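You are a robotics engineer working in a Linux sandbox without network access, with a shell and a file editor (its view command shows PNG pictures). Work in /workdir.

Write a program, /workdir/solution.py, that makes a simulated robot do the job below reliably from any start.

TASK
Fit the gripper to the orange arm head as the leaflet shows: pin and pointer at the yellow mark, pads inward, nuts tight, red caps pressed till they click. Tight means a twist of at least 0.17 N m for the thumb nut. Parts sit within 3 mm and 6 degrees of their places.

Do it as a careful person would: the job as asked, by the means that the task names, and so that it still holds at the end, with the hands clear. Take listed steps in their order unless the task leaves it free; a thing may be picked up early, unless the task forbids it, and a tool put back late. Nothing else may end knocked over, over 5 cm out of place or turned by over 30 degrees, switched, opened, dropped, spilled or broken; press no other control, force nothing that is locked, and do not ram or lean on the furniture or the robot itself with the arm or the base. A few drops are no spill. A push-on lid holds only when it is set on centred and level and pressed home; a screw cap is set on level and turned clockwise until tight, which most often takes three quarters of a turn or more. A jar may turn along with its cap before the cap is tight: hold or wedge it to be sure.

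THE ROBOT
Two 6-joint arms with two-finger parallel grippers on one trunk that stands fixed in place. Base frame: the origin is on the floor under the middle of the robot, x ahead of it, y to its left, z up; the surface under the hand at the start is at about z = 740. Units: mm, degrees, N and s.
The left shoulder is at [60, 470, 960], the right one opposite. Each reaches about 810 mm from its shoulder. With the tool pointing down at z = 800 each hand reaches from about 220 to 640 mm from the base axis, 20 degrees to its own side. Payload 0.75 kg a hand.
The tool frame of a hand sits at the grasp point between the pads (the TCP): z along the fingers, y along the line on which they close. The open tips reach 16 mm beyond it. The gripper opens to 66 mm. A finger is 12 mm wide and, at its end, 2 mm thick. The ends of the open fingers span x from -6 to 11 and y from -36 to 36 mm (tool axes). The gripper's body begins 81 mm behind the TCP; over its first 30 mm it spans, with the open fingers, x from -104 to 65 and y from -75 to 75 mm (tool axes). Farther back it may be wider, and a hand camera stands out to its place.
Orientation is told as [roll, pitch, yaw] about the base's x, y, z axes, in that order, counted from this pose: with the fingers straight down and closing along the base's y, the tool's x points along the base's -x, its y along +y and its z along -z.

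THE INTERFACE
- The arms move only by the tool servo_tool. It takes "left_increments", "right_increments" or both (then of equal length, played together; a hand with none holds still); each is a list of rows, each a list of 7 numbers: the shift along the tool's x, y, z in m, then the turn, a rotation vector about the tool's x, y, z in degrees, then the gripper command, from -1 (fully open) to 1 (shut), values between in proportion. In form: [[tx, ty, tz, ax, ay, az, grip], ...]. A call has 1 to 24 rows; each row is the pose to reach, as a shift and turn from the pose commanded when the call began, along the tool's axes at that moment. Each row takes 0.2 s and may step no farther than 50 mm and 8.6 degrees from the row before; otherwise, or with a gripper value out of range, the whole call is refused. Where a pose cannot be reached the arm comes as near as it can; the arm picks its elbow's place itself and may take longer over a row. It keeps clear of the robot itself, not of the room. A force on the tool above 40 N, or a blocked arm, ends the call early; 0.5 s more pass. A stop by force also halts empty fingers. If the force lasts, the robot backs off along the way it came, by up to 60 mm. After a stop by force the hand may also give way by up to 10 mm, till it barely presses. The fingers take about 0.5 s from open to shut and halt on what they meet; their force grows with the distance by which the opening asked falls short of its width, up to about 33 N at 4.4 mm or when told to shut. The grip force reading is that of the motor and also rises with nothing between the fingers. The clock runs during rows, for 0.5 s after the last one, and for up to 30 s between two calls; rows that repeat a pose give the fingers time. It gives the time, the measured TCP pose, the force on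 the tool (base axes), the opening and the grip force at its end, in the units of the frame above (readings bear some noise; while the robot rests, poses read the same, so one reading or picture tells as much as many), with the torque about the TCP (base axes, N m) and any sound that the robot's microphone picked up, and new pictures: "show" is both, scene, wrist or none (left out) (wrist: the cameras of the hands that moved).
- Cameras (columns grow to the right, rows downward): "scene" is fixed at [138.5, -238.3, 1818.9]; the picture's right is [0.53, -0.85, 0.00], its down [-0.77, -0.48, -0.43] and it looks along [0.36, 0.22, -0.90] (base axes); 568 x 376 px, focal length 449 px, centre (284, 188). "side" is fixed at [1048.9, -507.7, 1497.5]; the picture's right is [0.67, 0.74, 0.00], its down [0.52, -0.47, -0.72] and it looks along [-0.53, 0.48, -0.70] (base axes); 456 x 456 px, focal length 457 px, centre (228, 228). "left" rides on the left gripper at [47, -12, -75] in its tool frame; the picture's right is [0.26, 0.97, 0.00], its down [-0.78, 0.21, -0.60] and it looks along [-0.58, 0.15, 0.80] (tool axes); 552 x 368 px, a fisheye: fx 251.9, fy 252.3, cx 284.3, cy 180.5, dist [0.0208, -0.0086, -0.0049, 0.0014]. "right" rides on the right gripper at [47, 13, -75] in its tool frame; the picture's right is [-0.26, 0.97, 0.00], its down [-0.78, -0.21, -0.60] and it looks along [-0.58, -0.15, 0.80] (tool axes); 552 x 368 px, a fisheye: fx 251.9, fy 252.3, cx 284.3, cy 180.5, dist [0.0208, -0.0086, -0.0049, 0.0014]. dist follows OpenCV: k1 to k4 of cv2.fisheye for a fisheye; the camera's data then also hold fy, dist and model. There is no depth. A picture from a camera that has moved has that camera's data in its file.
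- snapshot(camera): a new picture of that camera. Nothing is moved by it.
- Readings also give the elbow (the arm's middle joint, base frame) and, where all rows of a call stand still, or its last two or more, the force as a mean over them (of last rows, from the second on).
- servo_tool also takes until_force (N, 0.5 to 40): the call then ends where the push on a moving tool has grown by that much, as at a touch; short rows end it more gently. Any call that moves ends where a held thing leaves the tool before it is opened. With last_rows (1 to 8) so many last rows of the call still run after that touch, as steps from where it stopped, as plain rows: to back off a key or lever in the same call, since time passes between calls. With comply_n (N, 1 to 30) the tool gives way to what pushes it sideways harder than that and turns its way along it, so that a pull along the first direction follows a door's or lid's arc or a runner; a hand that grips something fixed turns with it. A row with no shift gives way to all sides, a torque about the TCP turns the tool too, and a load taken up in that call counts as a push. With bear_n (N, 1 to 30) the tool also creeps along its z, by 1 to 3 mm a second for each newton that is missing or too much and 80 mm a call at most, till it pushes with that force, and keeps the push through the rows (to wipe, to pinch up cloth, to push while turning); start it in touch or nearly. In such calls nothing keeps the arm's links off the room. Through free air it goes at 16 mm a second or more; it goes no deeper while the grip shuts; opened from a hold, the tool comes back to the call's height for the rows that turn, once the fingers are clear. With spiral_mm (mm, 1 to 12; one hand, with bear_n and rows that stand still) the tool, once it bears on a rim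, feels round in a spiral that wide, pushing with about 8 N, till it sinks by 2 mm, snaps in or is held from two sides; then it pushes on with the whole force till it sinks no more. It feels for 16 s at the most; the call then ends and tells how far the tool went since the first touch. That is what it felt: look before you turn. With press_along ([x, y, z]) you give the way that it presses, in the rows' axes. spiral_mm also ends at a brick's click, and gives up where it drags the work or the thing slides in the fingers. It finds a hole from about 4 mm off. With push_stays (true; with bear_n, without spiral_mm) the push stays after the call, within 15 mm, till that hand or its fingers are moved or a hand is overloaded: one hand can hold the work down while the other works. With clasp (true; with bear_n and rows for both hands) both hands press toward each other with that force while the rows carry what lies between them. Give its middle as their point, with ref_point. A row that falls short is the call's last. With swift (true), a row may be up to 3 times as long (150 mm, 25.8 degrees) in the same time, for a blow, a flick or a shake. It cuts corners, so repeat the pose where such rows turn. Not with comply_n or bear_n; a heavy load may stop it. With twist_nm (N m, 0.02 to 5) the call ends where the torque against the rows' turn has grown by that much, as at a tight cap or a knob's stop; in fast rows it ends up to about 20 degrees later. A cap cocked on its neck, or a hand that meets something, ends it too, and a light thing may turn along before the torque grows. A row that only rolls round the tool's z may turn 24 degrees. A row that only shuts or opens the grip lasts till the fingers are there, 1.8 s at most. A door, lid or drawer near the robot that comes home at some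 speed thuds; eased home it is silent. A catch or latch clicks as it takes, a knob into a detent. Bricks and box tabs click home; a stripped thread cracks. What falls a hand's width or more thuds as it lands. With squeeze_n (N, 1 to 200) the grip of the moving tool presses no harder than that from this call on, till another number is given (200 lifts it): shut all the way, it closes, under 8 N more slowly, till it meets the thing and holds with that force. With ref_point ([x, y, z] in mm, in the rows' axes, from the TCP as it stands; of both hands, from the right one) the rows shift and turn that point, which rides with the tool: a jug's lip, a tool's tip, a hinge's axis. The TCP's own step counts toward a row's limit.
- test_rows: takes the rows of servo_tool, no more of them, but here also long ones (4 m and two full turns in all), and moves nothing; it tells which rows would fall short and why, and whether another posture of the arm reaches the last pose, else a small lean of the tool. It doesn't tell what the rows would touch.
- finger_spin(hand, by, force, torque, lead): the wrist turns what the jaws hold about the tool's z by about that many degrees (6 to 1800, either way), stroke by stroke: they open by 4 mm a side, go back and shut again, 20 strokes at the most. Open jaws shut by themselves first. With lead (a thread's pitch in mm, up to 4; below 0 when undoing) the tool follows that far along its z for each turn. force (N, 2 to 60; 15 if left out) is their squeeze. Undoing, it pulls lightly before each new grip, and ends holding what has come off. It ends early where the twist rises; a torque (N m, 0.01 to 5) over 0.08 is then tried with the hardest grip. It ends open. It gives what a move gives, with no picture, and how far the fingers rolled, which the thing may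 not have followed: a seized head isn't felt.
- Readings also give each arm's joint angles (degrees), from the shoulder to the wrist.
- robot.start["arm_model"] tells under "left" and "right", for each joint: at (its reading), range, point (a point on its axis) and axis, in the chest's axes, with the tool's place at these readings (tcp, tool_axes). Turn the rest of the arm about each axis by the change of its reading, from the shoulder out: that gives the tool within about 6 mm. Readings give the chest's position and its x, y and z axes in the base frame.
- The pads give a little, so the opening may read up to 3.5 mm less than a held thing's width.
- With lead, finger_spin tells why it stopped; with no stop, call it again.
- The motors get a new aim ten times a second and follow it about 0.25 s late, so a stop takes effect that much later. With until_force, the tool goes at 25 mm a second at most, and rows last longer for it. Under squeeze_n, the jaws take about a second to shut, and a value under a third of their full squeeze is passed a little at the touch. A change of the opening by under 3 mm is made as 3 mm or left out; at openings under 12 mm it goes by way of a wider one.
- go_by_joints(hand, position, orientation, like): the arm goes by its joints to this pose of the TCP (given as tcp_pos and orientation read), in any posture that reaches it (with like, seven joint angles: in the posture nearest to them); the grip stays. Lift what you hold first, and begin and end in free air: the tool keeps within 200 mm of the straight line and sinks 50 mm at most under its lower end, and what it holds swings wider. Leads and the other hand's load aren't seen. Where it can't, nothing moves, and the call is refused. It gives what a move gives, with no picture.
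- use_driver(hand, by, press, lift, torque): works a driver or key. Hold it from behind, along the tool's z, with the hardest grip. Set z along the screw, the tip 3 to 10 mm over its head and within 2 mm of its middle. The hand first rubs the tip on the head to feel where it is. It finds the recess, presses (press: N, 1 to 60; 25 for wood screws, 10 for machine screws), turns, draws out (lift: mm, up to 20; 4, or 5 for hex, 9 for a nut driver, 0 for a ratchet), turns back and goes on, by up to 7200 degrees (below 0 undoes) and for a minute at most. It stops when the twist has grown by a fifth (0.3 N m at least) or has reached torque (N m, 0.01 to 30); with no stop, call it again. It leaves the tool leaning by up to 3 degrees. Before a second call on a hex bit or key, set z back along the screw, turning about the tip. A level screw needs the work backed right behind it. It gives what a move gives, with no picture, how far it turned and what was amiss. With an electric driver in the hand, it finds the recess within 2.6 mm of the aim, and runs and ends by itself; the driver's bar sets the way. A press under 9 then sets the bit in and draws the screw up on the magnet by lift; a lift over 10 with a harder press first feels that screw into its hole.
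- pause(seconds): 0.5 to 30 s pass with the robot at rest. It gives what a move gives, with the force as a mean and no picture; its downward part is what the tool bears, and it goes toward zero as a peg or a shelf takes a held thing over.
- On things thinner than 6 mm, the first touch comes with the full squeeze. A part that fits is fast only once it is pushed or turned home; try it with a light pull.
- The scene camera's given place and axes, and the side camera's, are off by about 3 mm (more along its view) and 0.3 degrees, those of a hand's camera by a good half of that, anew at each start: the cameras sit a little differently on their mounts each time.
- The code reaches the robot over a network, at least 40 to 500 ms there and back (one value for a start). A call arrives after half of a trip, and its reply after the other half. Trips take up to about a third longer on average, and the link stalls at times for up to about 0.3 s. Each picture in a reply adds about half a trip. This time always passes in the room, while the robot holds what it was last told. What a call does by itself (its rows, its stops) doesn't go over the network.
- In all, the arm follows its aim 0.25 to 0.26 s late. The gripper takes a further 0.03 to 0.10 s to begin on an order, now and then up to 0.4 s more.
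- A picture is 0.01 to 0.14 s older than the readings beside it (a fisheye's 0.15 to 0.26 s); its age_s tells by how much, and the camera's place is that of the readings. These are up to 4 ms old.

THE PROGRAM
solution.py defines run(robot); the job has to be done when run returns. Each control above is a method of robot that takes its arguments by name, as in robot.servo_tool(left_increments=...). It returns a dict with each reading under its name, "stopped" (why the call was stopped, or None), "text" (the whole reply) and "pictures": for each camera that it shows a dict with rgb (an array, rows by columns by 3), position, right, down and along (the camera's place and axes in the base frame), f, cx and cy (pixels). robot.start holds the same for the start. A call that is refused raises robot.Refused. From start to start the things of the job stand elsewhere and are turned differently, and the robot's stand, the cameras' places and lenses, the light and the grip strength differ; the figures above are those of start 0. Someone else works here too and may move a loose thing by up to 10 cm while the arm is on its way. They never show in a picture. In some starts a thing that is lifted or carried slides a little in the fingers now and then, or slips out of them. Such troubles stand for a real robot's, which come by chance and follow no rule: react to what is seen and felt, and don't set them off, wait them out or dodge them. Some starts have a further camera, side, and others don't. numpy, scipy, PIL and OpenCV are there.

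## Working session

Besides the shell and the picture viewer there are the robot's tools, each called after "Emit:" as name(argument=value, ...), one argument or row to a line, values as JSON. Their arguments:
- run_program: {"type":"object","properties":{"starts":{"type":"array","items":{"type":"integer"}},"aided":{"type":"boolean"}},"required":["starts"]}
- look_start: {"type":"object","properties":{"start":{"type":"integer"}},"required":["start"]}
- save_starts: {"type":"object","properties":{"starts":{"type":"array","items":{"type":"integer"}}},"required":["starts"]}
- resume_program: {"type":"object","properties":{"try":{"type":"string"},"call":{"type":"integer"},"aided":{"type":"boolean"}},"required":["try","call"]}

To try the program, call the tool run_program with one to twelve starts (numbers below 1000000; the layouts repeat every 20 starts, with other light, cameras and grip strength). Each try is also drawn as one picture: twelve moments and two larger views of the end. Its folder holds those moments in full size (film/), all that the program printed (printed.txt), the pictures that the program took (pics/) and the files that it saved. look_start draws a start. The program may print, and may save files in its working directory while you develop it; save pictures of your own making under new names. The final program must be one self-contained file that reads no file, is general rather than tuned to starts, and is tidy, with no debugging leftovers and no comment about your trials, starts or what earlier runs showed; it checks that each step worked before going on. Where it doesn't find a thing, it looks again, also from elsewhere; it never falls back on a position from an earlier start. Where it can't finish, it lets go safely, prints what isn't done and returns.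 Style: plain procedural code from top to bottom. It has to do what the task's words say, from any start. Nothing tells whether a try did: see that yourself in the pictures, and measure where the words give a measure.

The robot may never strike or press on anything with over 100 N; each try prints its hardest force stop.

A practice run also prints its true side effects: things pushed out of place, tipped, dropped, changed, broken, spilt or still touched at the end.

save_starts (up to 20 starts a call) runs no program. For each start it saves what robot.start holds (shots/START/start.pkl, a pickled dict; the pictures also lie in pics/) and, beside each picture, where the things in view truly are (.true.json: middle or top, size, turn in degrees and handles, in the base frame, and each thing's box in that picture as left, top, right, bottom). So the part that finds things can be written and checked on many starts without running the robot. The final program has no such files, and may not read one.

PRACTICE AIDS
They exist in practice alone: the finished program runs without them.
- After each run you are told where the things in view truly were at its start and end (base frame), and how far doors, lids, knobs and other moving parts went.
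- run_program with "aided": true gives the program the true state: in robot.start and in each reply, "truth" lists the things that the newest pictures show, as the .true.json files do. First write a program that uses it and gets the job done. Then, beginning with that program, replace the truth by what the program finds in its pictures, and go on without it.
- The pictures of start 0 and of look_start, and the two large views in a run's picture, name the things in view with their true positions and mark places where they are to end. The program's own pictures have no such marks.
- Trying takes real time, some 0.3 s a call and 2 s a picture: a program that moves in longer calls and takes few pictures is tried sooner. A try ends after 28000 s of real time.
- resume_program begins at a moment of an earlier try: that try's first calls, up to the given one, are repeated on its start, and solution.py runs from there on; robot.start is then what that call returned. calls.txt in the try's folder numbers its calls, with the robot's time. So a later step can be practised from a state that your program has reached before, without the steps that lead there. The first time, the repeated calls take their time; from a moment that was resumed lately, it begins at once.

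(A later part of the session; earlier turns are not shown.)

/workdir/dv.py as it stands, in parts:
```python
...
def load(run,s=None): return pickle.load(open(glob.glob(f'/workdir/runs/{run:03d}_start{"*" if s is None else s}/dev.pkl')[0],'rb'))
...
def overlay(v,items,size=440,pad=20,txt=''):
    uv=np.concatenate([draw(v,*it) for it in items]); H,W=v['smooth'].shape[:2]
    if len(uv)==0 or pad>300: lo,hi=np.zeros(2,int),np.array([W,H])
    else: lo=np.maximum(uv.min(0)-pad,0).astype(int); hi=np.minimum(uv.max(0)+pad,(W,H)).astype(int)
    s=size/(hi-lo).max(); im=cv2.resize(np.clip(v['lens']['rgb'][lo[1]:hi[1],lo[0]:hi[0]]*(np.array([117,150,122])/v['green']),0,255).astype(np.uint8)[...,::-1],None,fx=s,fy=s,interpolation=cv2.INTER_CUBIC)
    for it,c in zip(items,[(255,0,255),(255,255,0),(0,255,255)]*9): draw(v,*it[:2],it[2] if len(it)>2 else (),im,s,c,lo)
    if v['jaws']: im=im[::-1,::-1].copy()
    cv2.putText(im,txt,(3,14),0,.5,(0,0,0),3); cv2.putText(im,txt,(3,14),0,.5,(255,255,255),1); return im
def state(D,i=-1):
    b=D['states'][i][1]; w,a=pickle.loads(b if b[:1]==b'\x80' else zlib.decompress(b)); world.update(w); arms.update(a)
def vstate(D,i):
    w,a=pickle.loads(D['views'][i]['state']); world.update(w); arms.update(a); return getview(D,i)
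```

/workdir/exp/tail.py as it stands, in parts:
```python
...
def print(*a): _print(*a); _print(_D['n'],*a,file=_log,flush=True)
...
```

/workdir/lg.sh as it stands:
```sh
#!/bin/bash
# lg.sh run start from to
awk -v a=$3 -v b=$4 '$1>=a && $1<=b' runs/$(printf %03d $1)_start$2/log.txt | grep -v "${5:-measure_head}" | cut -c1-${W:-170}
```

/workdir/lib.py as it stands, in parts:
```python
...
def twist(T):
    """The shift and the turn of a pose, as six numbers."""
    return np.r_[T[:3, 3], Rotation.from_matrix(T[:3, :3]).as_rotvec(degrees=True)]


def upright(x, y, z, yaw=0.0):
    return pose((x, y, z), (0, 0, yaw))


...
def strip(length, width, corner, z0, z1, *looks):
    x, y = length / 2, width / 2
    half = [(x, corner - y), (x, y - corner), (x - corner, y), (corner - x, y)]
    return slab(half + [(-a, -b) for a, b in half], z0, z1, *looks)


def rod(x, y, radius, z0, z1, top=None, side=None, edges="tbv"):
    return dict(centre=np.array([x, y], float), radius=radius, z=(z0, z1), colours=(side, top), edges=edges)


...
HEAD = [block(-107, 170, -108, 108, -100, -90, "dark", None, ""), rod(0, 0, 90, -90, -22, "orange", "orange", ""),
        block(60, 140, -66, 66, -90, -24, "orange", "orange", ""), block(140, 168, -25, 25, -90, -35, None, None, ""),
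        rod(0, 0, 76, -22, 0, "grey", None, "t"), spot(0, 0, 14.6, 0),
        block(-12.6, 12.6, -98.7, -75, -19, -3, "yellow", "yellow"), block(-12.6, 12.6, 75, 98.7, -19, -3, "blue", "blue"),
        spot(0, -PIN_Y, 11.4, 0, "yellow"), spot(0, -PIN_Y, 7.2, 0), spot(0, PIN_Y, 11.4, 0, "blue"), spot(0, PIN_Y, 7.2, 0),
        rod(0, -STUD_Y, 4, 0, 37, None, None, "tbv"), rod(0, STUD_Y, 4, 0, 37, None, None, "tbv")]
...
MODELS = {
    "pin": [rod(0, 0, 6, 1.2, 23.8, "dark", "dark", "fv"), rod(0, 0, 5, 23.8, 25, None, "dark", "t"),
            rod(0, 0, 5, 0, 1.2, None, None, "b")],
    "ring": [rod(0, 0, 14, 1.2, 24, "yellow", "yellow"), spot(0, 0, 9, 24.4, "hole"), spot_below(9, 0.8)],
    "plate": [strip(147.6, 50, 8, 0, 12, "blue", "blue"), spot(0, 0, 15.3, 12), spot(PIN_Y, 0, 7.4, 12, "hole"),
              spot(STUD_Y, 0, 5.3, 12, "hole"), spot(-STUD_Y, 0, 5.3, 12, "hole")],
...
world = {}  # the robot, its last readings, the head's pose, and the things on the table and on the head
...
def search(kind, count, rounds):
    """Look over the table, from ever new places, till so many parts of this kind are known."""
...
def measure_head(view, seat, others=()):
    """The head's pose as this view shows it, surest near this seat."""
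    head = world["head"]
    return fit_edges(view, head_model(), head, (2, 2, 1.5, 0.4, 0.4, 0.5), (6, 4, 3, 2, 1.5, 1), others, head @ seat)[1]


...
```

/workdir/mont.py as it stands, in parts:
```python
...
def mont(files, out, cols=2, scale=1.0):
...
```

```bash
cd /workdir && cat src/d_motion.py; cat dv.py; cat k1.py
```

```text
# ---------------------------------------------------------------- what is known

world = {}  # the robot, its last readings, the head's pose, and the things on the table and on the head
arms = {}  # for each hand: its last command, its calibration, how its joints trail, and what it holds


def ask(control, **arguments):
    reply = getattr(world["robot"], control)(**arguments)
    if "left_tcp_pos" in reply:
        world["reading"] = reply
    for sound in re.findall("snap|click|pop", str(reply.get("heard", ""))):
        world["clicked"] = sound != "pop"
    return reply


def reading(hand, name):
    return np.array(world["reading"][f"{hand}_{name}"], float)


def read_pose(hand):
    T = pose(reading(hand, "tcp_pos"))
    T[:3, :3] = Rotation.from_euler("xyz", reading(hand, "orientation"), degrees=True).as_matrix()
    return T @ DOWN


def read_joints(hand):
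    """The joint readings, sharpened with the finer reading of the tool's pose."""
    q = np.delete(reading(hand, "joint angles"), 2)
    J = jacobian(hand, q)
    return q + np.linalg.solve(J.T @ J + 0.5 * np.eye(6), J.T @ difference(read_pose(hand), forward(hand, q)))


def joints(hand):
    return read_joints(hand) + arms[hand]["offsets"]


def tool(hand):
    return forward(hand, joints(hand))


def head_model():
    """The head with the parts fitted so far, in its own frame."""
    return HEAD + [s for kind, seat in world["fitted"] for s in placed(MODELS[kind], seat)]


def head_solids():
    return [] if world["head"] is None else placed(head_model(), world["head"])


def obstacles(*but):
    parts = [part for part in world["loose"] if not any(part is other for other in but)]
    return head_solids() + [dict(s, margin=3) for part in parts for s in solids_of(part["kind"], part["pose"])] + [ROBOT_STAND]


def look(camera):
    """A new view from the scene camera or from a hand's camera."""
    picture = ask("snapshot", camera=camera)["pictures"][camera]
    table = table_colour(picture["rgb"])
    if table is not None:
        world["greens"].setdefault(camera, []).append(table)
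    greens = world["greens"].get(camera, [np.array([117.0, 150, 122])])
    view = make_view(picture, camera_pose(picture), np.median(greens, 0))
    if camera in HANDS:
        view.update(joints=read_joints(camera), tool=tool(camera), pose=tool(camera) @ arms[camera]["mount"],
                    jaws=jaw_solids(reading(camera, "grip_width")))
    return view


# ---------------------------------------------------------------- keeping clear

def filled(corners, spacing):
    """Points along a closed outline."""
    return np.concatenate([np.linspace(a, b, int(norm(b - a) / spacing) + 1, endpoint=False)
                           for a, b in zip(corners, np.roll(corners, -1, 0))])


def box_points(x0, x1, y0, y1, z0, z1, spacing=14):
    axes = [np.linspace(a, b, int((b - a) / spacing) + 2) for a, b in ((x0, x1), (y0, y1), (z0, z1))]
    grid = np.stack(np.meshgrid(*axes), -1).reshape(-1, 3)
    return grid[((grid == grid.min(0)) | (grid == grid.max(0))).any(1)]


JAW_POINTS = np.concatenate([filled(jaw_corners([np.interp(-z, -JAW[:, 0], column) for column in JAW.T], 0, 1), 4 - z / 12)
                             for z in (15.5, 12, 8, 4, 0, -4, -9, -14, -20, -26, -32, -38, -46, -52, -58, -68, -80)])
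PALM_POINTS = np.concatenate([box_points(-24, 24, -75, 75, -111, -81), box_points(38, 66, -25, 25, -96, -70, 10),
                              box_points(-105, -55, -28, 28, -145, -100), box_points(-34, 34, -34, 34, -235, -125, 40)])
HAND_CORNERS = np.array([[0.6, 0, 15.5, 1], [9.9, 0, 15.5, 1], [68, 0, -67, 1], [-109, 0, -95, 1]])  # lowest when it leans


def hand_points(openings, load=None):
    """Points on the hand at one or more openings and on what it holds, in the tool frame, and the room that each should keep."""
    jaw = np.concatenate([JAW_POINTS + [0, opening / 2, 0] for opening in np.atleast_1d(openings)])
    points = np.concatenate([jaw, jaw * [1, -1, 1], PALM_POINTS])
    room = 0.06 * np.maximum(norm(points[:, [0, 2]] - TIP[[0, 2], 3], axis=1) - 40, 0)
    outline = carried(load["pose"], OUTLINES[load["kind"]]) if load else np.zeros((0, 3))
    return np.r_[points, outline], np.r_[room, np.zeros(len(outline))]


def clearance(T, shape, solids):
    """The least room left between the hand's shape at this pose and the table, the walls or the solids."""
    points, room = carried(T, shape[0]), shape[1]
    near = within(solids, points.min(0) - 30, points.max(0) + 30)
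    walls = [np.maximum(on_map(grid, points), points[:, 2] - top) - 4 for top, grid in world["walls"]]
    return (np.minimum.reduce([distances(near, points), points[:, 2] - TABLE_Z, *walls]) - room).min()


def strain(hand, T):
    """How awkward this tool pose, or each of a stack of poses, is for the arm; infinite where it is out of reach."""
    stretch, q = norm(wrist_reach(hand, T), axis=-1), backward(hand, T)
    roll, bend, spin = q.T[3:]
    fine = (210 < stretch) & (stretch < 599) & ((JOINT_LOW < q) & (q < JOINT_HIGH)).all(-1) & (bend > 16) & (abs(roll) < 125)
    cost = (np.maximum(stretch - 560, 0) / 26) ** 2 + (np.maximum(40 - bend, 0) / 16) ** 2 + (roll / 90) ** 2 + (spin / 200) ** 2
    return np.where(fine, cost, np.inf)


def within_reach(hand, T, stretch=600.5):
    """The pose, drawn in towards the shoulder where it lies too far out."""
    d = wrist_reach(hand, T)
    share = min(np.sqrt(max(stretch ** 2 - d[2] ** 2, 0)) / np.hypot(d[0], d[1]), 1)
    return pose((share - 1) * d * [1, 1, 0]) @ T


def straight(hand, start, goal, step):
    """Joint angles along the straight way from one tool pose to another."""
    way = difference(goal @ TIP, start @ TIP)
    count = int(max(norm(way[:3]) / step, norm(way[3:]) * 4 / step)) + 1
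    poses = [pose((start @ TIP)[:3, 3] + share * way[:3], share * way[3:]) @ pose(turn=twist(start)[3:]) @ inv(TIP)
             for share in np.arange(1, count + 1) / count]
    return [backward(hand, within_reach(hand, T)) for T in poses]


def swing(hand, start, end, step):
    """Joint angles along the even way from one posture to another."""
    poses = [forward(hand, q) for q in np.linspace(start, end, 9)]
    ways = np.array([difference(b, a) for a, b in zip(poses, poses[1:])])
    count = int(max(8 * norm(ways[:, :3], axis=1).max(), 40 * norm(ways[:, 3:], axis=1).max(), 5 * abs(end - start).max()) / step) + 1
    return list(np.linspace(start, end, count + 1)[1:])


def route(hand, goal):
    """A way to the goal that keeps clear of everything: up, across and down again, no higher than it has to."""
    arm, start, solids = arms[hand], tool(hand), obstacles()
    shape, step = hand_points(reading(hand, "grip_width"), arm["load"]), 24 if arm["load"] else 34
    ends = np.array([start[:3, 3], goal[:3, 3]])
    least = min(clearance(T, shape, solids) for T in (start, goal))
    best = (-np.inf, None)
    for level in range(int(ends[:, 2].min()), 1180, 30):
        up, over = (within_reach(hand, raised(T, max(level - T[2, 3], 0))) for T in (start, goal))
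        path = straight(hand, start, up, step * 0.6)
        path += swing(hand, path[-1], backward(hand, over), step) + straight(hand, over, goal, step * 0.6)
        path, spare = list(np.clip(path, JOINT_LOW - 2, JOINT_HIGH + 2)), np.inf
        for q in [q for a, b in zip([path[0]] + path, path) for q in ((a + b) / 2, b)]:
            T = forward(hand, q)
            wanted = min(22, least - 1 + 0.35 * norm(ends[:, :2] - T[:2, 3], axis=1).min())
            spare = min(spare, clearance(T, shape, solids) - wanted)
            if spare < best[0]:
                break
        if spare >= 0:
            return path
        best = max(best, (spare, path), key=lambda option: option[0])
    if best[0] < -6:
        raise Trouble(f"the {hand} hand has no clear way")
    return best[1]


# ---------------------------------------------------------------- moving
# Each joint sags under its load and, by friction, stops short of its command; the commands allow for both. Rows count
# from the commanded pose, which is not told, so it is reckoned anew after each free move.

WEIGHT = dict(plate=0.25, body=1.3)  # as a share of an arm link's
SHOULDER_LIFT = 36.5  # the torque that the shoulder lifts with ease; at 5 per cent more it stalls
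STIFFNESS = np.array([2.4, 3.5, 2.4, 0.5, 0.5, 0.5])  # N m for a degree


def gravity(hand, q, kind):
    """The torque on each joint from the arm's weight and from a part of this kind in the hand, in link weights times mm per degree."""
    points = np.array([F[:3, 3] for F in links(hand, q)])
    masses = ((1, (points[1] + points[2]) / 2, 2), (1, (points[2] + points[3]) / 2, 3), (1.2, (3 * points[5] + points[6]) / 4, 6),
              (WEIGHT.get(kind, 0), points[6], 6))
    return -sum(mass * jacobian(hand, q, point)[2] * (np.arange(6) < count) for mass, point, count in masses)


def overload(hand, T, kind):
    """By how many per cent a part of this kind at this tool pose loads the shoulder beyond what it lifts with ease."""
    return max(100 * (gravity(hand, backward(hand, T), kind)[1] / SHOULDER_LIFT - 1), 0)


def trail(hand, q):
    """For each joint in this posture: how far it sags beyond its command, and how far friction holds it back."""
    load = arms[hand]["load"]
    lever = gravity(hand, q, load and load["kind"])
    return lever * [0, 0.066, 0.07, 0.4, 0.3, 0], abs(lever) * [0, 0.028, 0.012, 0, 0, 0] + [0.31, 0.17, 0.34, 0.05, 0.08, 0.18]


def send(hand, poses, **options):
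    """Command these poses of the tool, one for each row. Gives the last reply."""
    arm, steps = arms[hand], []
    for T in poses:
        last = steps[-1] if steps else arm["sent"]
        way = twist(inv(last) @ T)
        count = int(max(norm(way[:3]) / 48, norm(way[3:]) / 8.3)) + 1
        steps += [last @ pose(way[:3] * i / count, way[3:] * i / count) for i in range(1, count + 1)]
    for first in range(0, len(steps), 24):
        batch = steps[first:first + 24]
        rows = [[*(twist(inv(arm["sent"]) @ T) * [1e-3, 1e-3, 1e-3, 1, 1, 1]).tolist(), 1 - arm["opening"] / 33] for T in batch]
        reply = ask("servo_tool", **{f"{hand}_increments": rows}, **options)
        arm["sent"] = batch[-1]
        if reply["stopped"]:
            arm["sent"] = read_pose(hand)
            break
        if "out of reach" in reply["text"]:
            arm["sent"] = forward(hand, read_joints(hand) - trail(hand, joints(hand))[0])
            return dict(reply, stopped="out of reach")
    return reply


def follow(hand, path, free=True, push=0.0, **options):
    """Take the joints along this path, which is free if it ends in free air, with a downward push (N) for all or each row."""
    arm, here, way, commands = arms[hand], joints(hand), np.zeros(6), []
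    for q, force in zip(path, np.broadcast_to(push, len(path))):
        moves = abs(q - here) > 0.025
        way, here = np.where(moves, np.sign(q - here), way), np.where(moves, q, here)
        sag, friction = trail(hand, q)
        torques = -force * np.degrees(jacobian(hand, q, (forward(hand, q) @ TIP)[:3, 3])[2]) / 1000
        commands.append(q - arm["offsets"] - sag + way * friction + torques / STIFFNESS)
    reply = send(hand, [forward(hand, q) for q in commands], **options)
    if free and not reply["stopped"]:
        miss = joints(hand) - path[-1]
        chance = np.clip(miss, -0.5, 0.5) * [0.2, 0.2, 0.2, 0.5, 0.5, 0.5] * abs(way) + np.clip(miss, -friction, friction) * (way == 0)
        arm["sent"] = forward(hand, commands[-1] + miss - chance)
    return reply


def glide(hand, goal, step=8.0, **options):
    return follow(hand, straight(hand, tool(hand), goal, step), **options)


def travel(hand, goal):
    for other in HANDS:
        if other != hand and norm(goal[:3, 3] - rest_pose(hand)[:3, 3]) > 1:
            park(other)
    reply = follow(hand, route(hand, goal))
    if reply["stopped"]:
        raise Trouble(f"the {hand} arm was stopped: {reply['stopped']}")


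def settle(hand, goal, point=TIP, within=0.8, tries=4):
    """Bring a point of the tool to where it lies at the goal; its height matters least. Gives the miss that is left."""
    weight = np.array([1, 1, 0.3, 1, 1, 1])
    for attempt in range(tries + 1):
        q = joints(hand)
        now = forward(hand, q) @ point
        miss = difference(goal @ point, now) * weight
        if attempt == tries or max(norm(miss[:3]), norm(miss[3:])) < within or reading(hand, "ft_force")[2] > 12:
            return norm(miss[:3])
        J = jacobian(hand, q, now[:3, 3]) * weight[:, None]
        step = np.linalg.solve(J.T @ J + 0.1 * np.eye(6), J.T @ miss)
        follow(hand, [q + step / 2, q + step])


def grip(hand, opening, rows=3, **options):
    """Open or shut the fingers while the arm rests."""
    arms[hand]["opening"] = float(np.clip(opening, 0, 66))
    return send(hand, [arms[hand]["sent"]] * rows, **options)


def vantages(hand, kind, T, distance, solids):
    """Tool poses from which this hand's camera sees a part at this pose well, best first and well apart."""
    middle, outline = middle_of(kind, T), carried(T, OUTLINES[kind]) + [0, 0, 1]
    heading, shape, options, chosen = np.degrees(np.arctan2(*(middle - shoulder(hand))[1::-1])), hand_points(66), [], []
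    for yaw, lean, more in itertools.product(range(-75, 76, 25), (-30, -10, 10, 25, 40, 55), (0, 30, 70)):
        stand = tool_at(middle, heading + yaw, lean) @ pose((0.25 * (distance + more), 0, -distance - more))
        if np.isfinite(strain(hand, stand)) and clearance(stand, shape, solids) > 15:
            eye = (stand @ arms[hand]["mount"])[:3, 3]
            hidden = (cast(solids, eye, outline - eye)[0] < 1).mean()
            options.append((0.4 * strain(hand, stand) + 8 * hidden + more / 40 + (lean / 50) ** 2, stand, eye))
    for _, stand, eye in sorted(options, key=lambda option: option[0]):
        if all(norm(eye - other) > 90 for _, other in chosen):
            chosen.append((stand, eye))
    return [stand for stand, _ in chosen]


def look_from(hand, stand):
    travel(hand, stand)
    grip(hand, 66, 2)
    return look(hand)


def rest_pose(hand):
    return tool_at((100, 225 * SIDE[hand], 1030), -80 * SIDE[hand])


def take_over(hand):
    """Go to the rest pose by the joints; from then on the commanded pose is known."""
    T = rest_pose(hand)
    ask("go_by_joints", hand=hand, position=T[:3, 3].tolist(),
        orientation=Rotation.from_matrix((T @ DOWN)[:3, :3]).as_euler("xyz", degrees=True).tolist())
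    arms[hand]["sent"] = T


def park(hand):
    if norm(tool(hand)[:3, 3] - rest_pose(hand)[:3, 3]) > 60:
        travel(hand, rest_pose(hand))
        take_over(hand)


# ---------------------------------------------------------------- calibration
# The joints stand some degrees from where they are read. Pictures of the flange tell by how much.

def refine_calibration():
    """Fit the head's pose, the joints' offsets and the cameras' mounts to all sightings of the head."""
    def unpack(x):
        own = {hand: (y[:6], arms[hand]["given mount"] @ pose(y[6:9], y[9:])) for hand, y in zip(HANDS, x[4:].reshape(2, 12))}
        return upright(*x[:4]), own

    def misses(x):
        head, own = unpack(x)
        seen = [weight @ twist(inv(head) @ forward(hand, q + own[hand][0]) @ own[hand][1] @ T)
                for hand, q, T, weight in world["sightings"]]
        return np.r_[np.concatenate(seen), (x - world["first guess"]) / spread]

    spread = np.r_[7, 7, 1, 0.4, np.tile([1, 1, 1, 4, 4, 4, 1.2, 1.2, 1.2, 0.2, 0.2, 0.2], 2)]
    world["calibration"] = least_squares(misses, world["calibration"], loss="soft_l1", f_scale=2, x_scale=spread, max_nfev=12).x
    world["head"], own = unpack(world["calibration"])
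    for hand in HANDS:
        arms[hand]["offsets"], arms[hand]["mount"] = own[hand]


def sight_head(hand, view, rough):
    """Measure the head in this view and add that to the calibration. Tells whether it was seen well."""
    model, T = head_model(), world["head"]
    axis = pose(view["pose"][:3, 3]) @ pose(turn=twist(view["tool"])[3:])
    turns = (-6, -3, 0, 3, 6) if rough else (0,)
    T = max((match_colours(view, model, axis @ pose(turn=(0, 0, turn)) @ inv(axis) @ T, 54 if rough else 24, ground=None)
             for turn in turns), key=lambda match: match[0])[1]
    starts = [T @ pose(turn=(0, 0, turn)) for turn in (0, -3, 3)] + [world["head"]]
    T = max((fit_edges(view, model, T, (10, 10, 10, 4, 4, 4), (8, 6, 4, 3, 2, 1.5)) for T in starts), key=lambda fit: fit[0])[1]
    found, T, information = fit_edges(view, model, T, (10, 10, 10, 4, 4, 4), (2, 1.5, 1, 1))
    if found < 0.6:
        return False
    doubt = 4 * inv(information + 1e-4 * np.eye(6)) + np.diag([0.25, 0.25, 0.25, 0.05, 0.05, 0.05]) ** 2
    world["sightings"].append((hand, view["joints"], inv(view["pose"]) @ T, np.linalg.cholesky(inv(doubt)).T))
    refine_calibration()
    return True


def calibrate(hand):
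    """Look at the flange from several postures that differ as much as possible."""
    centre, solids, shape = world["head"][:3, 3], obstacles(), hand_points(66)
    heading = np.degrees(np.arctan2(*(centre - shoulder(hand))[1::-1]))
    stands = [(yaw, lean, back) for yaw in (0, -35, 35, -65, 65) for lean in (25, 10, 35, -10) for back in (125, 85)]
    poses = [tool_at(centre, heading + yaw, lean) @ pose((-22, 0, -back)) for yaw, lean, back in stands]
    poses = [within_reach(hand, T, 585) for T in poses if norm(within_reach(hand, T, 585)[:3, 3] - T[:3, 3]) < 50]
    poses = [T for T in poses if strain(hand, T) < 4.5 and clearance(T, shape, solids) > 22]
    tried, good = [], 0
    while good < 5 and len(tried) < min(len(poses), 12):
        aim = max(poses, key=lambda T: min(norm(backward(hand, T) - q) for q in tried)) if good else poses[len(tried)]
        tried.append(backward(hand, aim))
        good += sight_head(hand, look_from(hand, within_reach(hand, raised(aim, 0 if good else 20))), rough=good < 2)
    if good < 3:
        raise Trouble(f"the {hand} hand's camera does not see the flange well")


exec(open('/workdir/lib.py').read())
import zlib,pickle,glob,sys,time
from mont import mont
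np.set_printoptions(precision=2,suppress=True,linewidth=200)
NAME={'centring ring':'ring','index pin':'pin','adaptor plate':'plate','gripper body':'body','thick washer':'washer','gripper finger':'finger','thumb nut':'nut','lock cap':'cap'}
def tpose(t):
    k=NAME[t['name']]; return k,upright(*t['centre'][:2],t['foot_top_z'][0],t['yaw'])@pose({'body':(-6,0,0),'finger':(0,8,0)}.get(k,(0,0,0)))
def load(run,s=None): return pickle.load(open(glob.glob(f'/workdir/runs/{run:03d}_start{"*" if s is None else s}/dev.pkl')[0],'rb'))
def getview(D,i):
    v=D['views'][i]; w=make_view(v['lens'],v['pose'],v['green']); w.update({k:x for k,x in v.items()}); return w
def draw(v,model,T,others=(),im=None,s=1,col=(255,0,255),o=(0,0),sp=3):
    eye=carried(inv(T),v['pose'][:3,3]); P,_=edge_points(model,eye,sp*norm(eye)/v['lens']['f']); R=P-eye
    ok=(cast(model,eye,R)[0]>1-.5/norm(R,axis=1))&shown(v,carried(T,P),others); uv=pixels_of(v,carried(T,P[ok]))
    if im is not None:
        for u in (uv-o+.5)*s-.5: cv2.circle(im,tuple((u*16).astype(int)),14 if s<2 else 18,col,-1,cv2.LINE_AA,4)
    return uv
def overlay(v,items,size=440,pad=20,txt=''):
    uv=np.concatenate([draw(v,*it) for it in items]); H,W=v['smooth'].shape[:2]
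    if len(uv)==0 or pad>300: lo,hi=np.zeros(2,int),np.array([W,H])
    else: lo=np.maximum(uv.min(0)-pad,0).astype(int); hi=np.minimum(uv.max(0)+pad,(W,H)).astype(int)
    s=size/(hi-lo).max(); im=cv2.resize(np.clip(v['lens']['rgb'][lo[1]:hi[1],lo[0]:hi[0]]*(np.array([117,150,122])/v['green']),0,255).astype(np.uint8)[...,::-1],None,fx=s,fy=s,interpolation=cv2.INTER_CUBIC)
    for it,c in zip(items,[(255,0,255),(255,255,0),(0,255,255)]*9): draw(v,*it[:2],it[2] if len(it)>2 else (),im,s,c,lo)
    if v['jaws']: im=im[::-1,::-1].copy()
    cv2.putText(im,txt,(3,14),0,.5,(0,0,0),3); cv2.putText(im,txt,(3,14),0,.5,(255,255,255),1); return im
def state(D,i=-1):
    b=D['states'][i][1]; w,a=pickle.loads(b if b[:1]==b'\x80' else zlib.decompress(b)); world.update(w); arms.update(a)
def vstate(D,i):
    w,a=pickle.loads(D['views'][i]['state']); world.update(w); arms.update(a); return getview(D,i)
from dv import *
D=load(int(sys.argv[1]),sys.argv[2]); state(D); hand=sys.argv[3]; a,b=int(sys.argv[4]),int(sys.argv[5])
n0=D['n']-len(D['calls'])
for i,(c,k,r) in enumerate(D['calls']):
    n=n0+i+1
    if a<=n<=b:
        if 'left_tcp_pos' not in r: print(n,c); continue
        world['reading']=r; T=tool(hand)@TIP; rows=k.get(hand+'_increments',[])
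        print(n,c[:5],len(rows),'t%.1f'%r['time'],T[:3,3].round(1),'q',joints(hand).round(1),'F',reading(hand,'ft_force').round(0),'M',reading(hand,'torque').round(2),'w',r[hand+'_grip_width'],{x:y for x,y in k.items() if 'incre' not in x and x!='press_along'} if c=='servo_tool' else '',(r['stopped'] or '')[:40], 'SHORT' if 'out of reach' in r['text'] else '')
print(np.round(D.get('settles',[]),1).tolist())
```

```bash
cd /workdir && export OMP_NUM_THREADS=1 && python k1.py 31 205 left 188 200 | cut -c1-250 | head -14; python k1.py 31 205 right 210 221 | cut -c1-250 | head -14; cat > z1.py <<'E'
from dv import *
D=load(31,205); ims=[]
for i in (42,43,44,45,46):
    v=vstate(D,i); T=upright(292.2,-44,740)
    ims.append(overlay(v,[(MODELS['washer'],T)],size=400,pad=45,txt=str(i)))
cv2.imwrite('view/a.png',mont(ims,3) if True else 0)
E
cat mont.py; python z1.py
```

```text
188 snapshot
189 servo 1 t381.0 [275.5  -9.7 820.8] q [65.8 36.4 79.8  0.1 54.3 -0.1] F [-2.  3.  1.] M [-0.03 -0.06 -0.04] w 37.8 {}  
190 servo 4 t382.5 [291.1 -43.1 767.6] q [65.7 46.7 71.9  0.1 49.4  0.7] F [-3.  5.  1.] M [ 0.01  0.02 -0.06] w 37.8 {}  
191 snapshot
192 servo 2 t384.0 [294.1 -45.9 763.8] q [65.5 47.4 71.3  0.1 48.6  0.5] F [-1.  2.  1.] M [ 0.01  0.04 -0.05] w 37.8 {}  
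193 servo 2 t385.2 [293.  -43.1 761.9] q [65.7 47.5 71.5 -0.3 49.1  0.9] F [ 1. -0.  2.] M [-0.04 -0.03 -0.06] w 37.8 {}  
194 servo 1 t386.1 [292.8 -42.9 761.5] q [65.7 47.5 71.6 -0.3 49.   0.9] F [ 0. -0.  0.] M [-0.03 -0.06 -0.06] w 37.8 {}  
195 servo 6 t388.0 [293.5 -45.3 742.8] q [65.7 49.7 71.3 -0.2 46.7  0.8] F [-2.  3.  2.] M [0.02 0.06 0.02] w 37.8 {}  
196 servo 2 t389.2 [293.  -43.8 740.7] q [65.7 49.9 71.3 -0.2 46.9  0.7] F [ 1. -1.  5.] M [ 0.15 -0.17  0.09] w 37.8 {}  
197 servo 4 t390.9 [293.  -43.5 740.7] q [65.7 49.9 71.3 -0.5 47.   1.1] F [0. 1. 5.] M [ 0.01  0.01 -0.01] w 20.4 {}  
198 servo 6 t393.6 [293.  -44.2 770.4] q [65.8 46.9 70.9 -0.5 50.4  1.1] F [-0.  0.  0.] M [-0.01 -0.02  0.  ] w 0.0 {} stopped in row 6 (left hand): the held t 
199 snapshot
200 servo 6 t396.0 [271.6   2.8 877.9] q [65.7 28.3 82.3 -0.1 58.  -0.1] F [ 2. -7. -1.] M [-0.02 -0.03  0.09] w 0.0 {}  
[[0.0, 0.4], [3.0, 0.6], [1.0, 1.0], [1.0, 0.9], [0.0, 1.1], [0.0, 0.7], [1.0, 0.9], [0.0, 0.7], [1.0, 1.5], [0.0, 1.3], [0.0, 1.3], [3.0, 2.6], [0.0, 0.8], [2.0, 1.3], [0.0, 1.4], [1.0, 1.1], [1.0, 0.5], [0.0, 0.8], [1.0, 0.7], [0.0, 0.4], [2.0, 0.8
210 snapshot
211 servo 1 t431.6 [ 336.4 -159.4  830.5] q [48.2 29.2 91.1  0.3 69.6  0. ] F [-3. -2.  0.] M [ 0.01 -0.07 -0.04] w 38.1 {}  
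212 servo 17 t435.9 [ 342.3 -158.3  768.6] q [ 55.9  28.7 108.4 -26.6  41.4  95.4] F [ 4.  3. -2.] M [-0.08  0.05  0.02] w 38.1 {}  
213 snapshot
214 servo 2 t437.4 [ 341.5 -158.9  763.8] q [ 55.9  29.3 108.6 -26.8  40.8  95.8] F [0. 1. 2.] M [-0.05  0.07  0.06] w 38.1 {}  
215 servo 2 t438.6 [ 342.7 -159.2  764. ] q [ 55.9  29.4 108.2 -26.9  41.3  95.9] F [-3. -4.  1.] M [ 0.01 -0.04  0.09] w 38.1 {}  
216 servo 1 t439.5 [ 342.8 -159.1  764. ] q [ 55.9  29.4 108.2 -26.9  41.3  96. ] F [-3. -4.  1.] M [ 0.05 -0.04  0.09] w 38.1 {}  
217 servo 6 t441.4 [ 341.6 -159.2  742.5] q [ 55.9  32.4 108.4 -28.3  38.4  98.1] F [1. 1. 2.] M [-0.04  0.06  0.03] w 38.1 {}  
218 servo 4 t443.1 [ 341.5 -159.5  741.7] q [ 55.9  32.5 108.4 -28.4  38.3  98.1] F [1. 1. 5.] M [-0.01  0.07 -0.01] w 21.0 {}  
219 servo 6 t445.2 [ 341.  -159.8  770.5] q [ 55.9  28.4 108.3 -25.9  42.1  95.3] F [ 0. -1. -3.] M [ 0.09 -0.01 -0.04] w 21.0 {}  
220 snapshot
221 servo 24 t451.9 [417.5 -22.5 923.8] q [53.  36.3 60.2 -5.1 69.2 22. ] F [-6. -6. -0.] M [ 0.04 -0.06 -0.08] w 21.0 {}  
[[0.0, 0.4], [3.0, 0.6], [1.0, 1.0], [1.0, 0.9], [0.0, 1.1], [0.0, 0.7], [1.0, 0.9], [0.0, 0.7], [1.0, 1.5], [0.0, 1.3], [0.0, 1.3], [3.0, 2.6], [0.0, 0.8], [2.0, 1.3], [0.0, 1.4], [1.0, 1.1], [1.0, 0.5], [0.0, 0.8], [1.0, 0.7], [0.0, 0.4], [2.0, 0.8
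import sys, cv2, numpy as np
def mont(files, out, cols=2, scale=1.0):
    ims=[cv2.imread(f) if isinstance(f,str) else f for f in files]
    ims=[cv2.resize(i,None,fx=scale,fy=scale,interpolation=cv2.INTER_CUBIC) for i in ims]
    h=max(i.shape[0] for i in ims); w=max(i.shape[1] for i in ims)
    rows=(len(ims)+cols-1)//cols
    M=np.zeros((rows*h,cols*w,3),np.uint8)
    for k,i in enumerate(ims):
        M[(k//cols)*h:(k//cols)*h+i.shape[0],(k%cols)*w:(k%cols)*w+i.shape[1]]=i
    cv2.imwrite(out,M)
if __name__=='__main__':
    mont(sys.argv[4:],sys.argv[1],int(sys.argv[2]),float(sys.argv[3]))Traceback (most recent call last):
  File "/workdir/z1.py", line 6, in <module>
    cv2.imwrite('view/a.png',mont(ims,3) if True else 0)
                             ~~~~^^^^^^^
  File "/workdir/mont.py", line 10, in mont
    cv2.imwrite(out,M)
    ~~~~~~~~~~~^^^^^^^
cv2.error: OpenCV(4.12.0) :-1: error: (-5:Bad argument) in function 'imwrite'
> Overload resolution failed:
>  - Expected 'filename' to be a str or path-like object
>  - Expected 'filename' to be a str or path-like object
```

```bash
cd /workdir && export OMP_NUM_THREADS=1 && sed -i "s#^cv2.imwrite.*#mont(ims,'view/a.png',3)#" z1.py && python z1.py
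```

```text
(no output)
```

View /workdir/view/a.png

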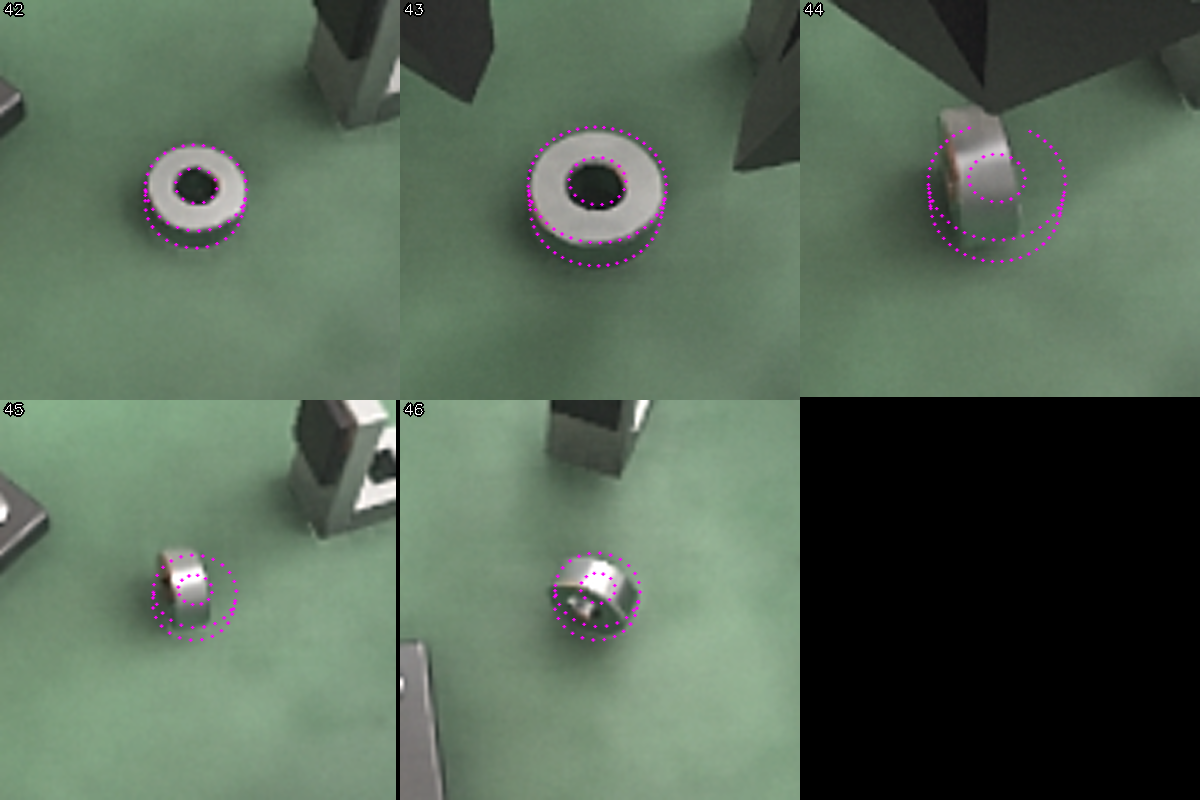

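```bash
cd /workdir && export OMP_NUM_THREADS=1 && cat > z2.py <<'E'
import glob,re,collections
for f in sorted(glob.glob('runs/0[23]*/log.txt')):
    kind=None
    for l in open(f):
        m=re.search(r'choose ==== (\w+)',l)
        if m: kind=m.group(1)
        if 'held thing left' in l and '[st]' in l or 'has left the fingers' in l or 'has slid' in l: print(f[5:-8],int(f[5:-8].split('start')[1])%20,kind,l.strip()[:90])
E
python z2.py; cat > z3.py <<'E'
from dv import *
D=load(31,205); ims=[]
for i in (3,5,8,55,62,65,67):
    v=vstate(D,i); state(D,-1)
    T=measure_head(v,np.eye(4))
    ims.append(overlay(v,[(HEAD+[rod(x,y,9,-90,-84) for x in (-90,152) for y in (-92,92)],T)],size=600,pad=400,txt=str(i)))
mont(ims,'view/a.png',3)
print(twist(world['head']))
E
python z3.py
```

```text
020_start44 4 pin 74   [st] stopped in row 16 (left hand): the held thing left the tool; the commanded pose 
020_start51 11 plate 123   [st] stopped in row 5 (left hand): the held thing left the tool; the commanded pose 
020_start51 11 nut 559   [st] stopped in row 16 (left hand): the held thing left the tool; the commanded pose
021_start60 0 pin 162   [st] stopped in row 1 (left hand): the held thing left the tool; the commanded pose 
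021_start61 1 nut 296   [st] stopped in row 1 (right hand): the held thing left the tool; the commanded pose
021_start67 7 nut 300   [st] stopped in row 6 (right hand): the held thing left the tool; the commanded pose
022_start82 2 nut 429   [st] stopped in row 6 (right hand): the held thing left the tool; the commanded pose
022_start83 3 nut 442   [st] stopped in row 15 (left hand): the held thing left the tool; the commanded pose
022_start87 7 pin 74   [st] stopped in row 24 (left hand): the held thing left the tool; the commanded pose 
022_start88 8 nut 552   [st] stopped in row 24 (left hand): the held thing left the tool; the commanded pose
022_start90 10 nut 556   [st] stopped in row 17 (left hand): the held thing left the tool; the commanded pose
022_start90 10 nut 562   [st] stopped in row 17 (left hand): the held thing left the tool; the commanded pose
022_start98 18 plate 126   [st] stopped in row 14 (left hand): the held thing left the tool; the commanded pose
023_start107 7 ring 103   [st] stopped in row 6 (right hand): the held thing left the tool; the commanded pose
024_start81 1 None 535   [st] stopped in row 14 (right hand): the held thing left the tool; the commanded pos
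025_start133 13 body 213   [st] stopped in row 5 (left hand): the held thing left the tool; the commanded pose 
027_start145 5 nut 552   [st] stopped in row 18 (left hand): the held thing left the tool; the commanded pose
029_start163 3 plate 124   [st] stopped in row 5 (left hand): the held thing left the tool; the commanded pose 
029_start163 3 body 193   [st] stopped in row 5 (left hand): the held thing left the tool; the commanded pose 
029_start163 3 finger 632   [st] stopped in row 5 (right hand): the held thing left the tool; the commanded pose
029_start168 8 body 266   [st] stopped in row 6 (left hand): the held thing left the tool; the commanded pose 
029_start168 8 nut 725   [st] stopped in row 18 (left hand): the held thing left the tool; the commanded pose
029_start171 11 body 180   [st] stopped in row 6 (left hand): the held thing left the tool; the commanded pose 
030_start182 2 finger 617   [st] stopped in row 17 (right hand): the held thing left the tool; the commanded pos
031_start191 11 nut 411   [st] stopped in row 13 (right hand): the held thing left the tool; the commanded pos
031_start205 5 washer 198   [st] stopped in row 6 (left hand): the held thing left the tool; the commanded pose 
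[437.57  72.98 839.82   0.     0.     0.05]
```

View /workdir/view/a.png

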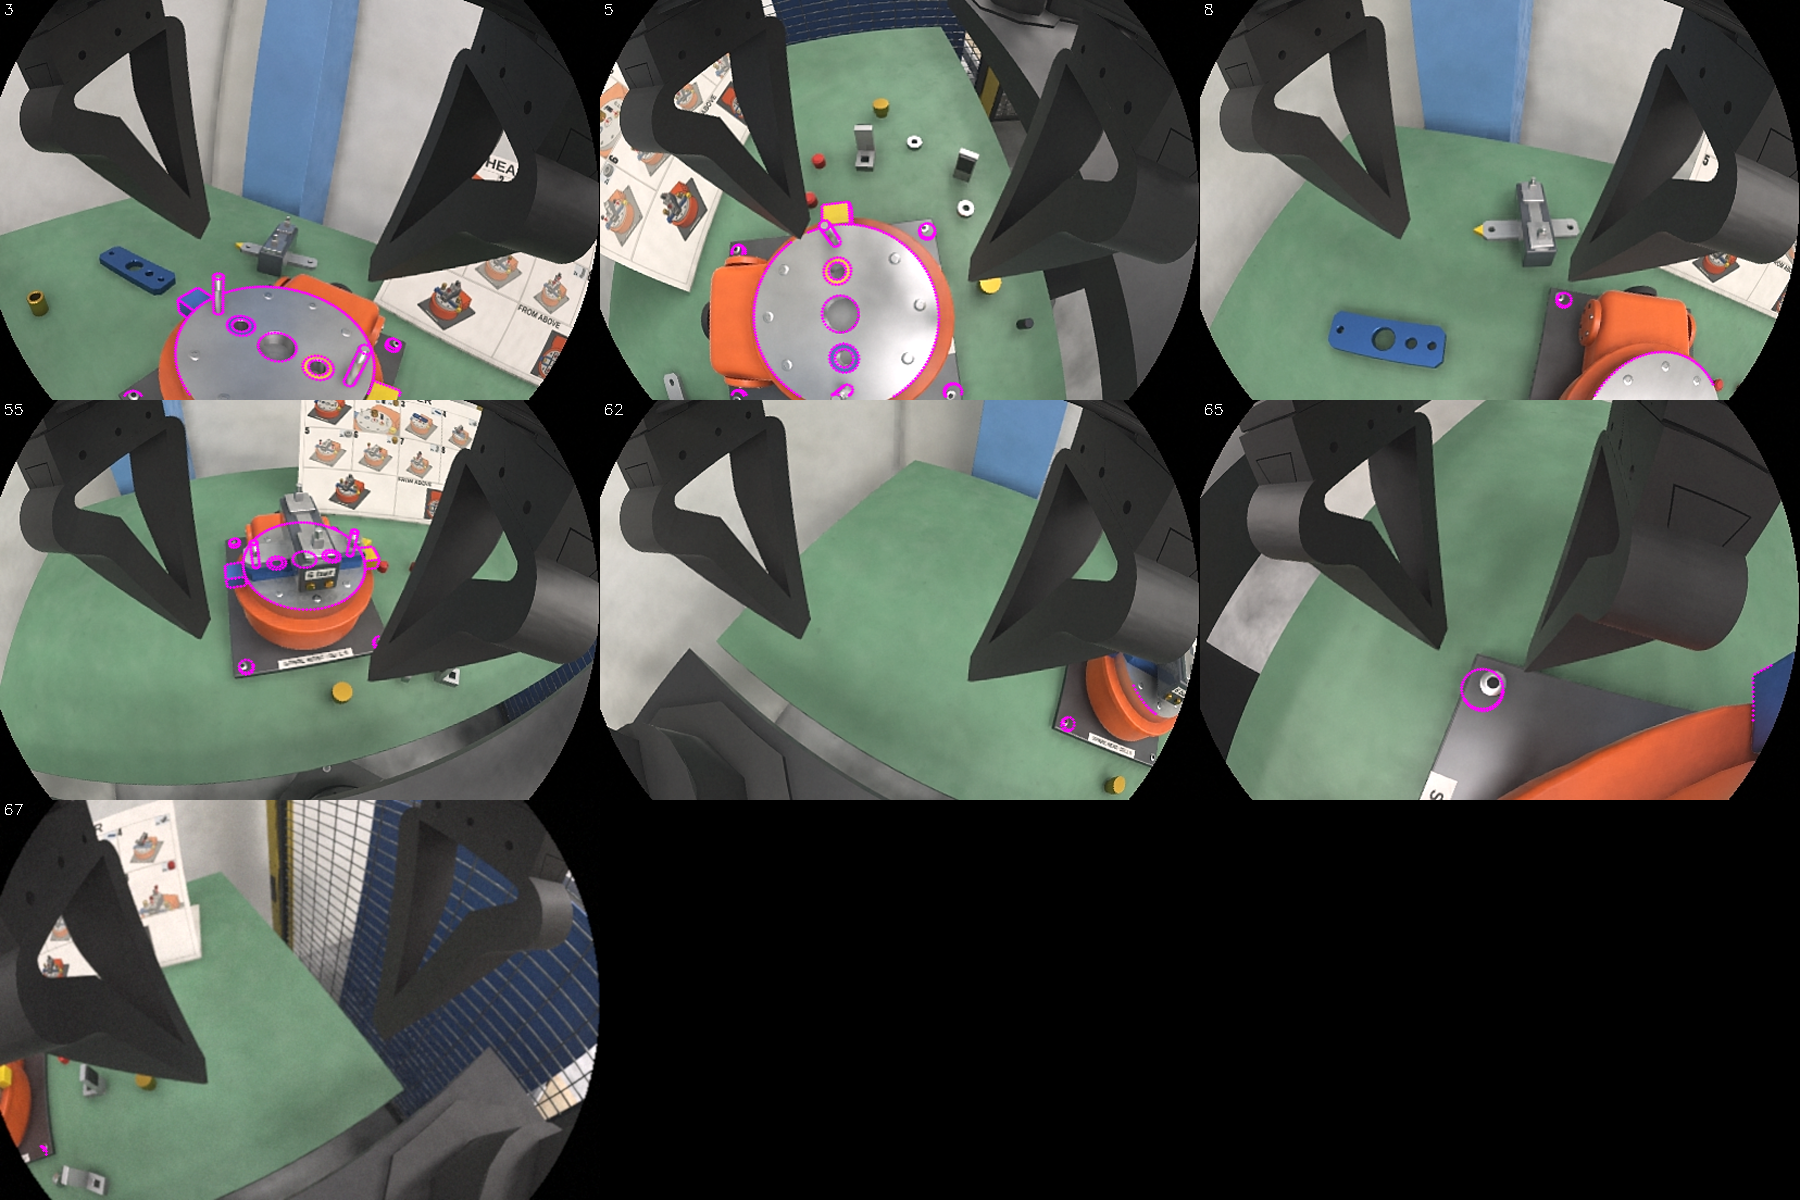

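```bash
cd /workdir && export OMP_NUM_THREADS=1 && ./lg.sh 31 191 395 470; echo ------; grep -n "Trying" runs/031_start181/log.txt; ./lg.sh 31 181 290 420
```

```text
 399 note_parts v65 nu0.82(417,-298) ca0.79(473,-209) ca0.70(610,-117) fi0.50(656,-55)
 399 choose ==== nut <417.0 -298.1 739.9 y0.0 t0.0> right lean0 cost8.0 RELAY<330.0 5.0 740.0 y60.0 t0.0> t826
 403 part v66 0.90 [-0.  -0.2 -0.5 -0.   0.   0. ] 
 410 load v67 f1.00 (tight 0.82 wide 0.87) [ 0.1  0.9 -0.5 -0.   0.   0. ] w22.8 t0.6 
 411   [st] stopped in row 13 (right hand): the held thing left the tool; the commanded pose is now the measured one
411 Trying again: the right arm was stopped: stopped in row 13 (right hand): the held thing left the tool; the commanded pose is now the measured one
 414 note_parts v68 nu0.81(431,-182 t89 table) fi0.78(373,-113) ca0.72(474,-208) fi0.68(658,-51) ca0.65(612,-116)
 417 note_parts v69 nu0.87(430,-183 t89 table) fi0.82(373,-114) ca0.77(473,-209) ca0.75(612,-117) fi0.68(658,-55)
 427 tell_rest 0.92 <430.8 -182.9 751.4 y-60.4 t90.0>
 427 choose ==== nut <430.8 -182.9 751.4 y-60.4 t90.0> right lean-48 cost12.4 RELAY<270.0 -10.0 740.0 y-20.0 t0.0> t887
 432 part v73 0.94 [ 0.3  0.1  0.3  0.   0.  -1.1] 
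 440 load v74 f1.00 (tight 0.85 wide 0.92) [ 0.4  1.   0.7  0.  -0.   0. ] w22.4 t90.0 
 444 load v75 f1.00 (tight 0.85 wide 0.88) [ 0.2 -0.   0.1 -0.  -0.  -0. ] w22.4 t0.3 
 447 lower 6.0 () -> 6.0 xy[-0.9 -0.1]
 448 lower -2.0 (1.5,) -> 0.7 xy[-0.5  2.4]
 451 part v76 0.83 [ 0.3  2.1  0.2  0.  -0.  -0. ] 
 456 note_parts v77 nu0.79(271,-7) fi0.78(372,-113) ca0.64(473,-209)
 466 tell_rest 0.85 <271.7 -7.6 739.7 y0.0 t0.0>
 466 choose ==== nut <271.7 -7.6 739.7 y0.0 t0.0> left lean0 cost6.0  t972
 470 part v81 0.82 [ 0.3  0.2 -0.2  0.  -0.   0. ] 
------
109:235 Trying again: the nut is not where it was seen
147:328 Trying again: the nut is not tight
238:495 Trying again: the finger is not where it was seen
 292 turn 136 Mz0.11 w23.2 
 296 turn 136 Mz0.10 w22.6 
 300 turn 136 Mz0.06 w23.2 
 304 turn 136 Mz0.10 w22.6 
 308 turn 136 Mz0.04 w23.2 
 312 turn 136 Mz0.10 w22.6 
 316 turn 8 Mz0.09 w23.2 
 317 turn 8 Mz0.10 w23.2 
 318 turn 8 Mz0.10 w23.2 
 319 turn 8 Mz0.10 w23.2 
 320 turn 104 Mz0.08 w23.2 
 328 locate v56 0.88 [ 0.1 -0.   0.9] e [0.88 0.88 0.88] c [0.97 0.97 0.97] 
328 Trying again: the nut is not tight
 328 longest_stroke left 40 lean 31
 328 longest_stroke right 136 lean 24
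 331 locate v57 0.90 [-0.1 -0.   1.4] e [0.9 0.9 0.9] c [0.95 0.95 0.95] 
 335 turn 8 Mz0.08 w22.9 
 336 turn 8 Mz0.10 w22.9 
 337 turn 8 Mz0.15 w22.9 
 338 turn 8 Mz0.11 w22.9 
 339 turn 104 Mz0.10 w22.6 
 343 turn 8 Mz0.05 w23.2 
 344 turn 8 Mz0.09 w23.2 
 345 turn 8 Mz0.11 w23.2 
 346 turn 8 Mz0.09 w23.2 
 347 turn 104 Mz0.08 w23.2 
 352 turn 8 Mz0.13 w22.6 
 353 turn 8 Mz0.12 w22.6 
 354 turn 8 Mz0.07 w22.6 
 355 turn 8 Mz0.05 w22.6 
 356 turn 104 Mz0.22 w23.2 
 362 turn 8 Mz0.33 w23.2 
 363 turn 8 Mz0.20 w23.2 
 364 turn 8 Mz0.31 w22.9 
 365 turn 8 Mz0.46 w23.2 
 366 turn 32 Mz0.42 w23.2 
 370 locate v58 0.80 [-0.  -0.   0.3] e [0.8  0.81 0.82] c [0.95 0.95 0.94] 
 373 note_parts v59 ca0.82(422,-229) nu0.81(439,-163) ca0.70(671,-175)
 373 choose ==== nut <439.2 -163.3 739.9 y0.0 t0.0> right lean42 cost8.0  t708
 376 part v60 0.95 [ 0.5  0.8 -0.5  0.  -0.   0. ] 
 383 load v61 f1.00 (tight 0.82 wide 0.85) [-0.3  0.4  0.2 -0.  -0.1  0. ] w22.9 t0.7 
 387 load v62 f1.00 (tight 0.83 wide 0.86) [ 0.1 -0.  -0.1 -0.  -0.   0. ] w22.9 t0.3 
 388 lower 10.5 () -> 10.5 xy[-0.1 -1.6]
 389 lower 10.0 () -> 9.6 xy[-0.  -0.1]
 390 lower 6.0 (2.5,) -> 7.1 xy[0.8 0.4]
 391 turn 40 Mz0.03 w22.9 
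 393 start_thread True
 393 enter True 
 396 locate v63 0.86 [-0.1  0.3  7. ] e [0.86 0.86] c [0.96 0.96] 
 396 longest_stroke left 176 lean 8
 396 longest_stroke right 16 lean 38
 401 locate v64 0.84 [-0.   0.2  5.4] e [0.84 0.84 0.83] c [0.86 0.86 0.86] 
 405 turn 176 Mz0.07 w22.6 
 409 turn 176 Mz0.07 w23.2 
 413 turn 176 Mz0.11 w23.2 
 417 turn 176 Mz0.12 w23.2 
```

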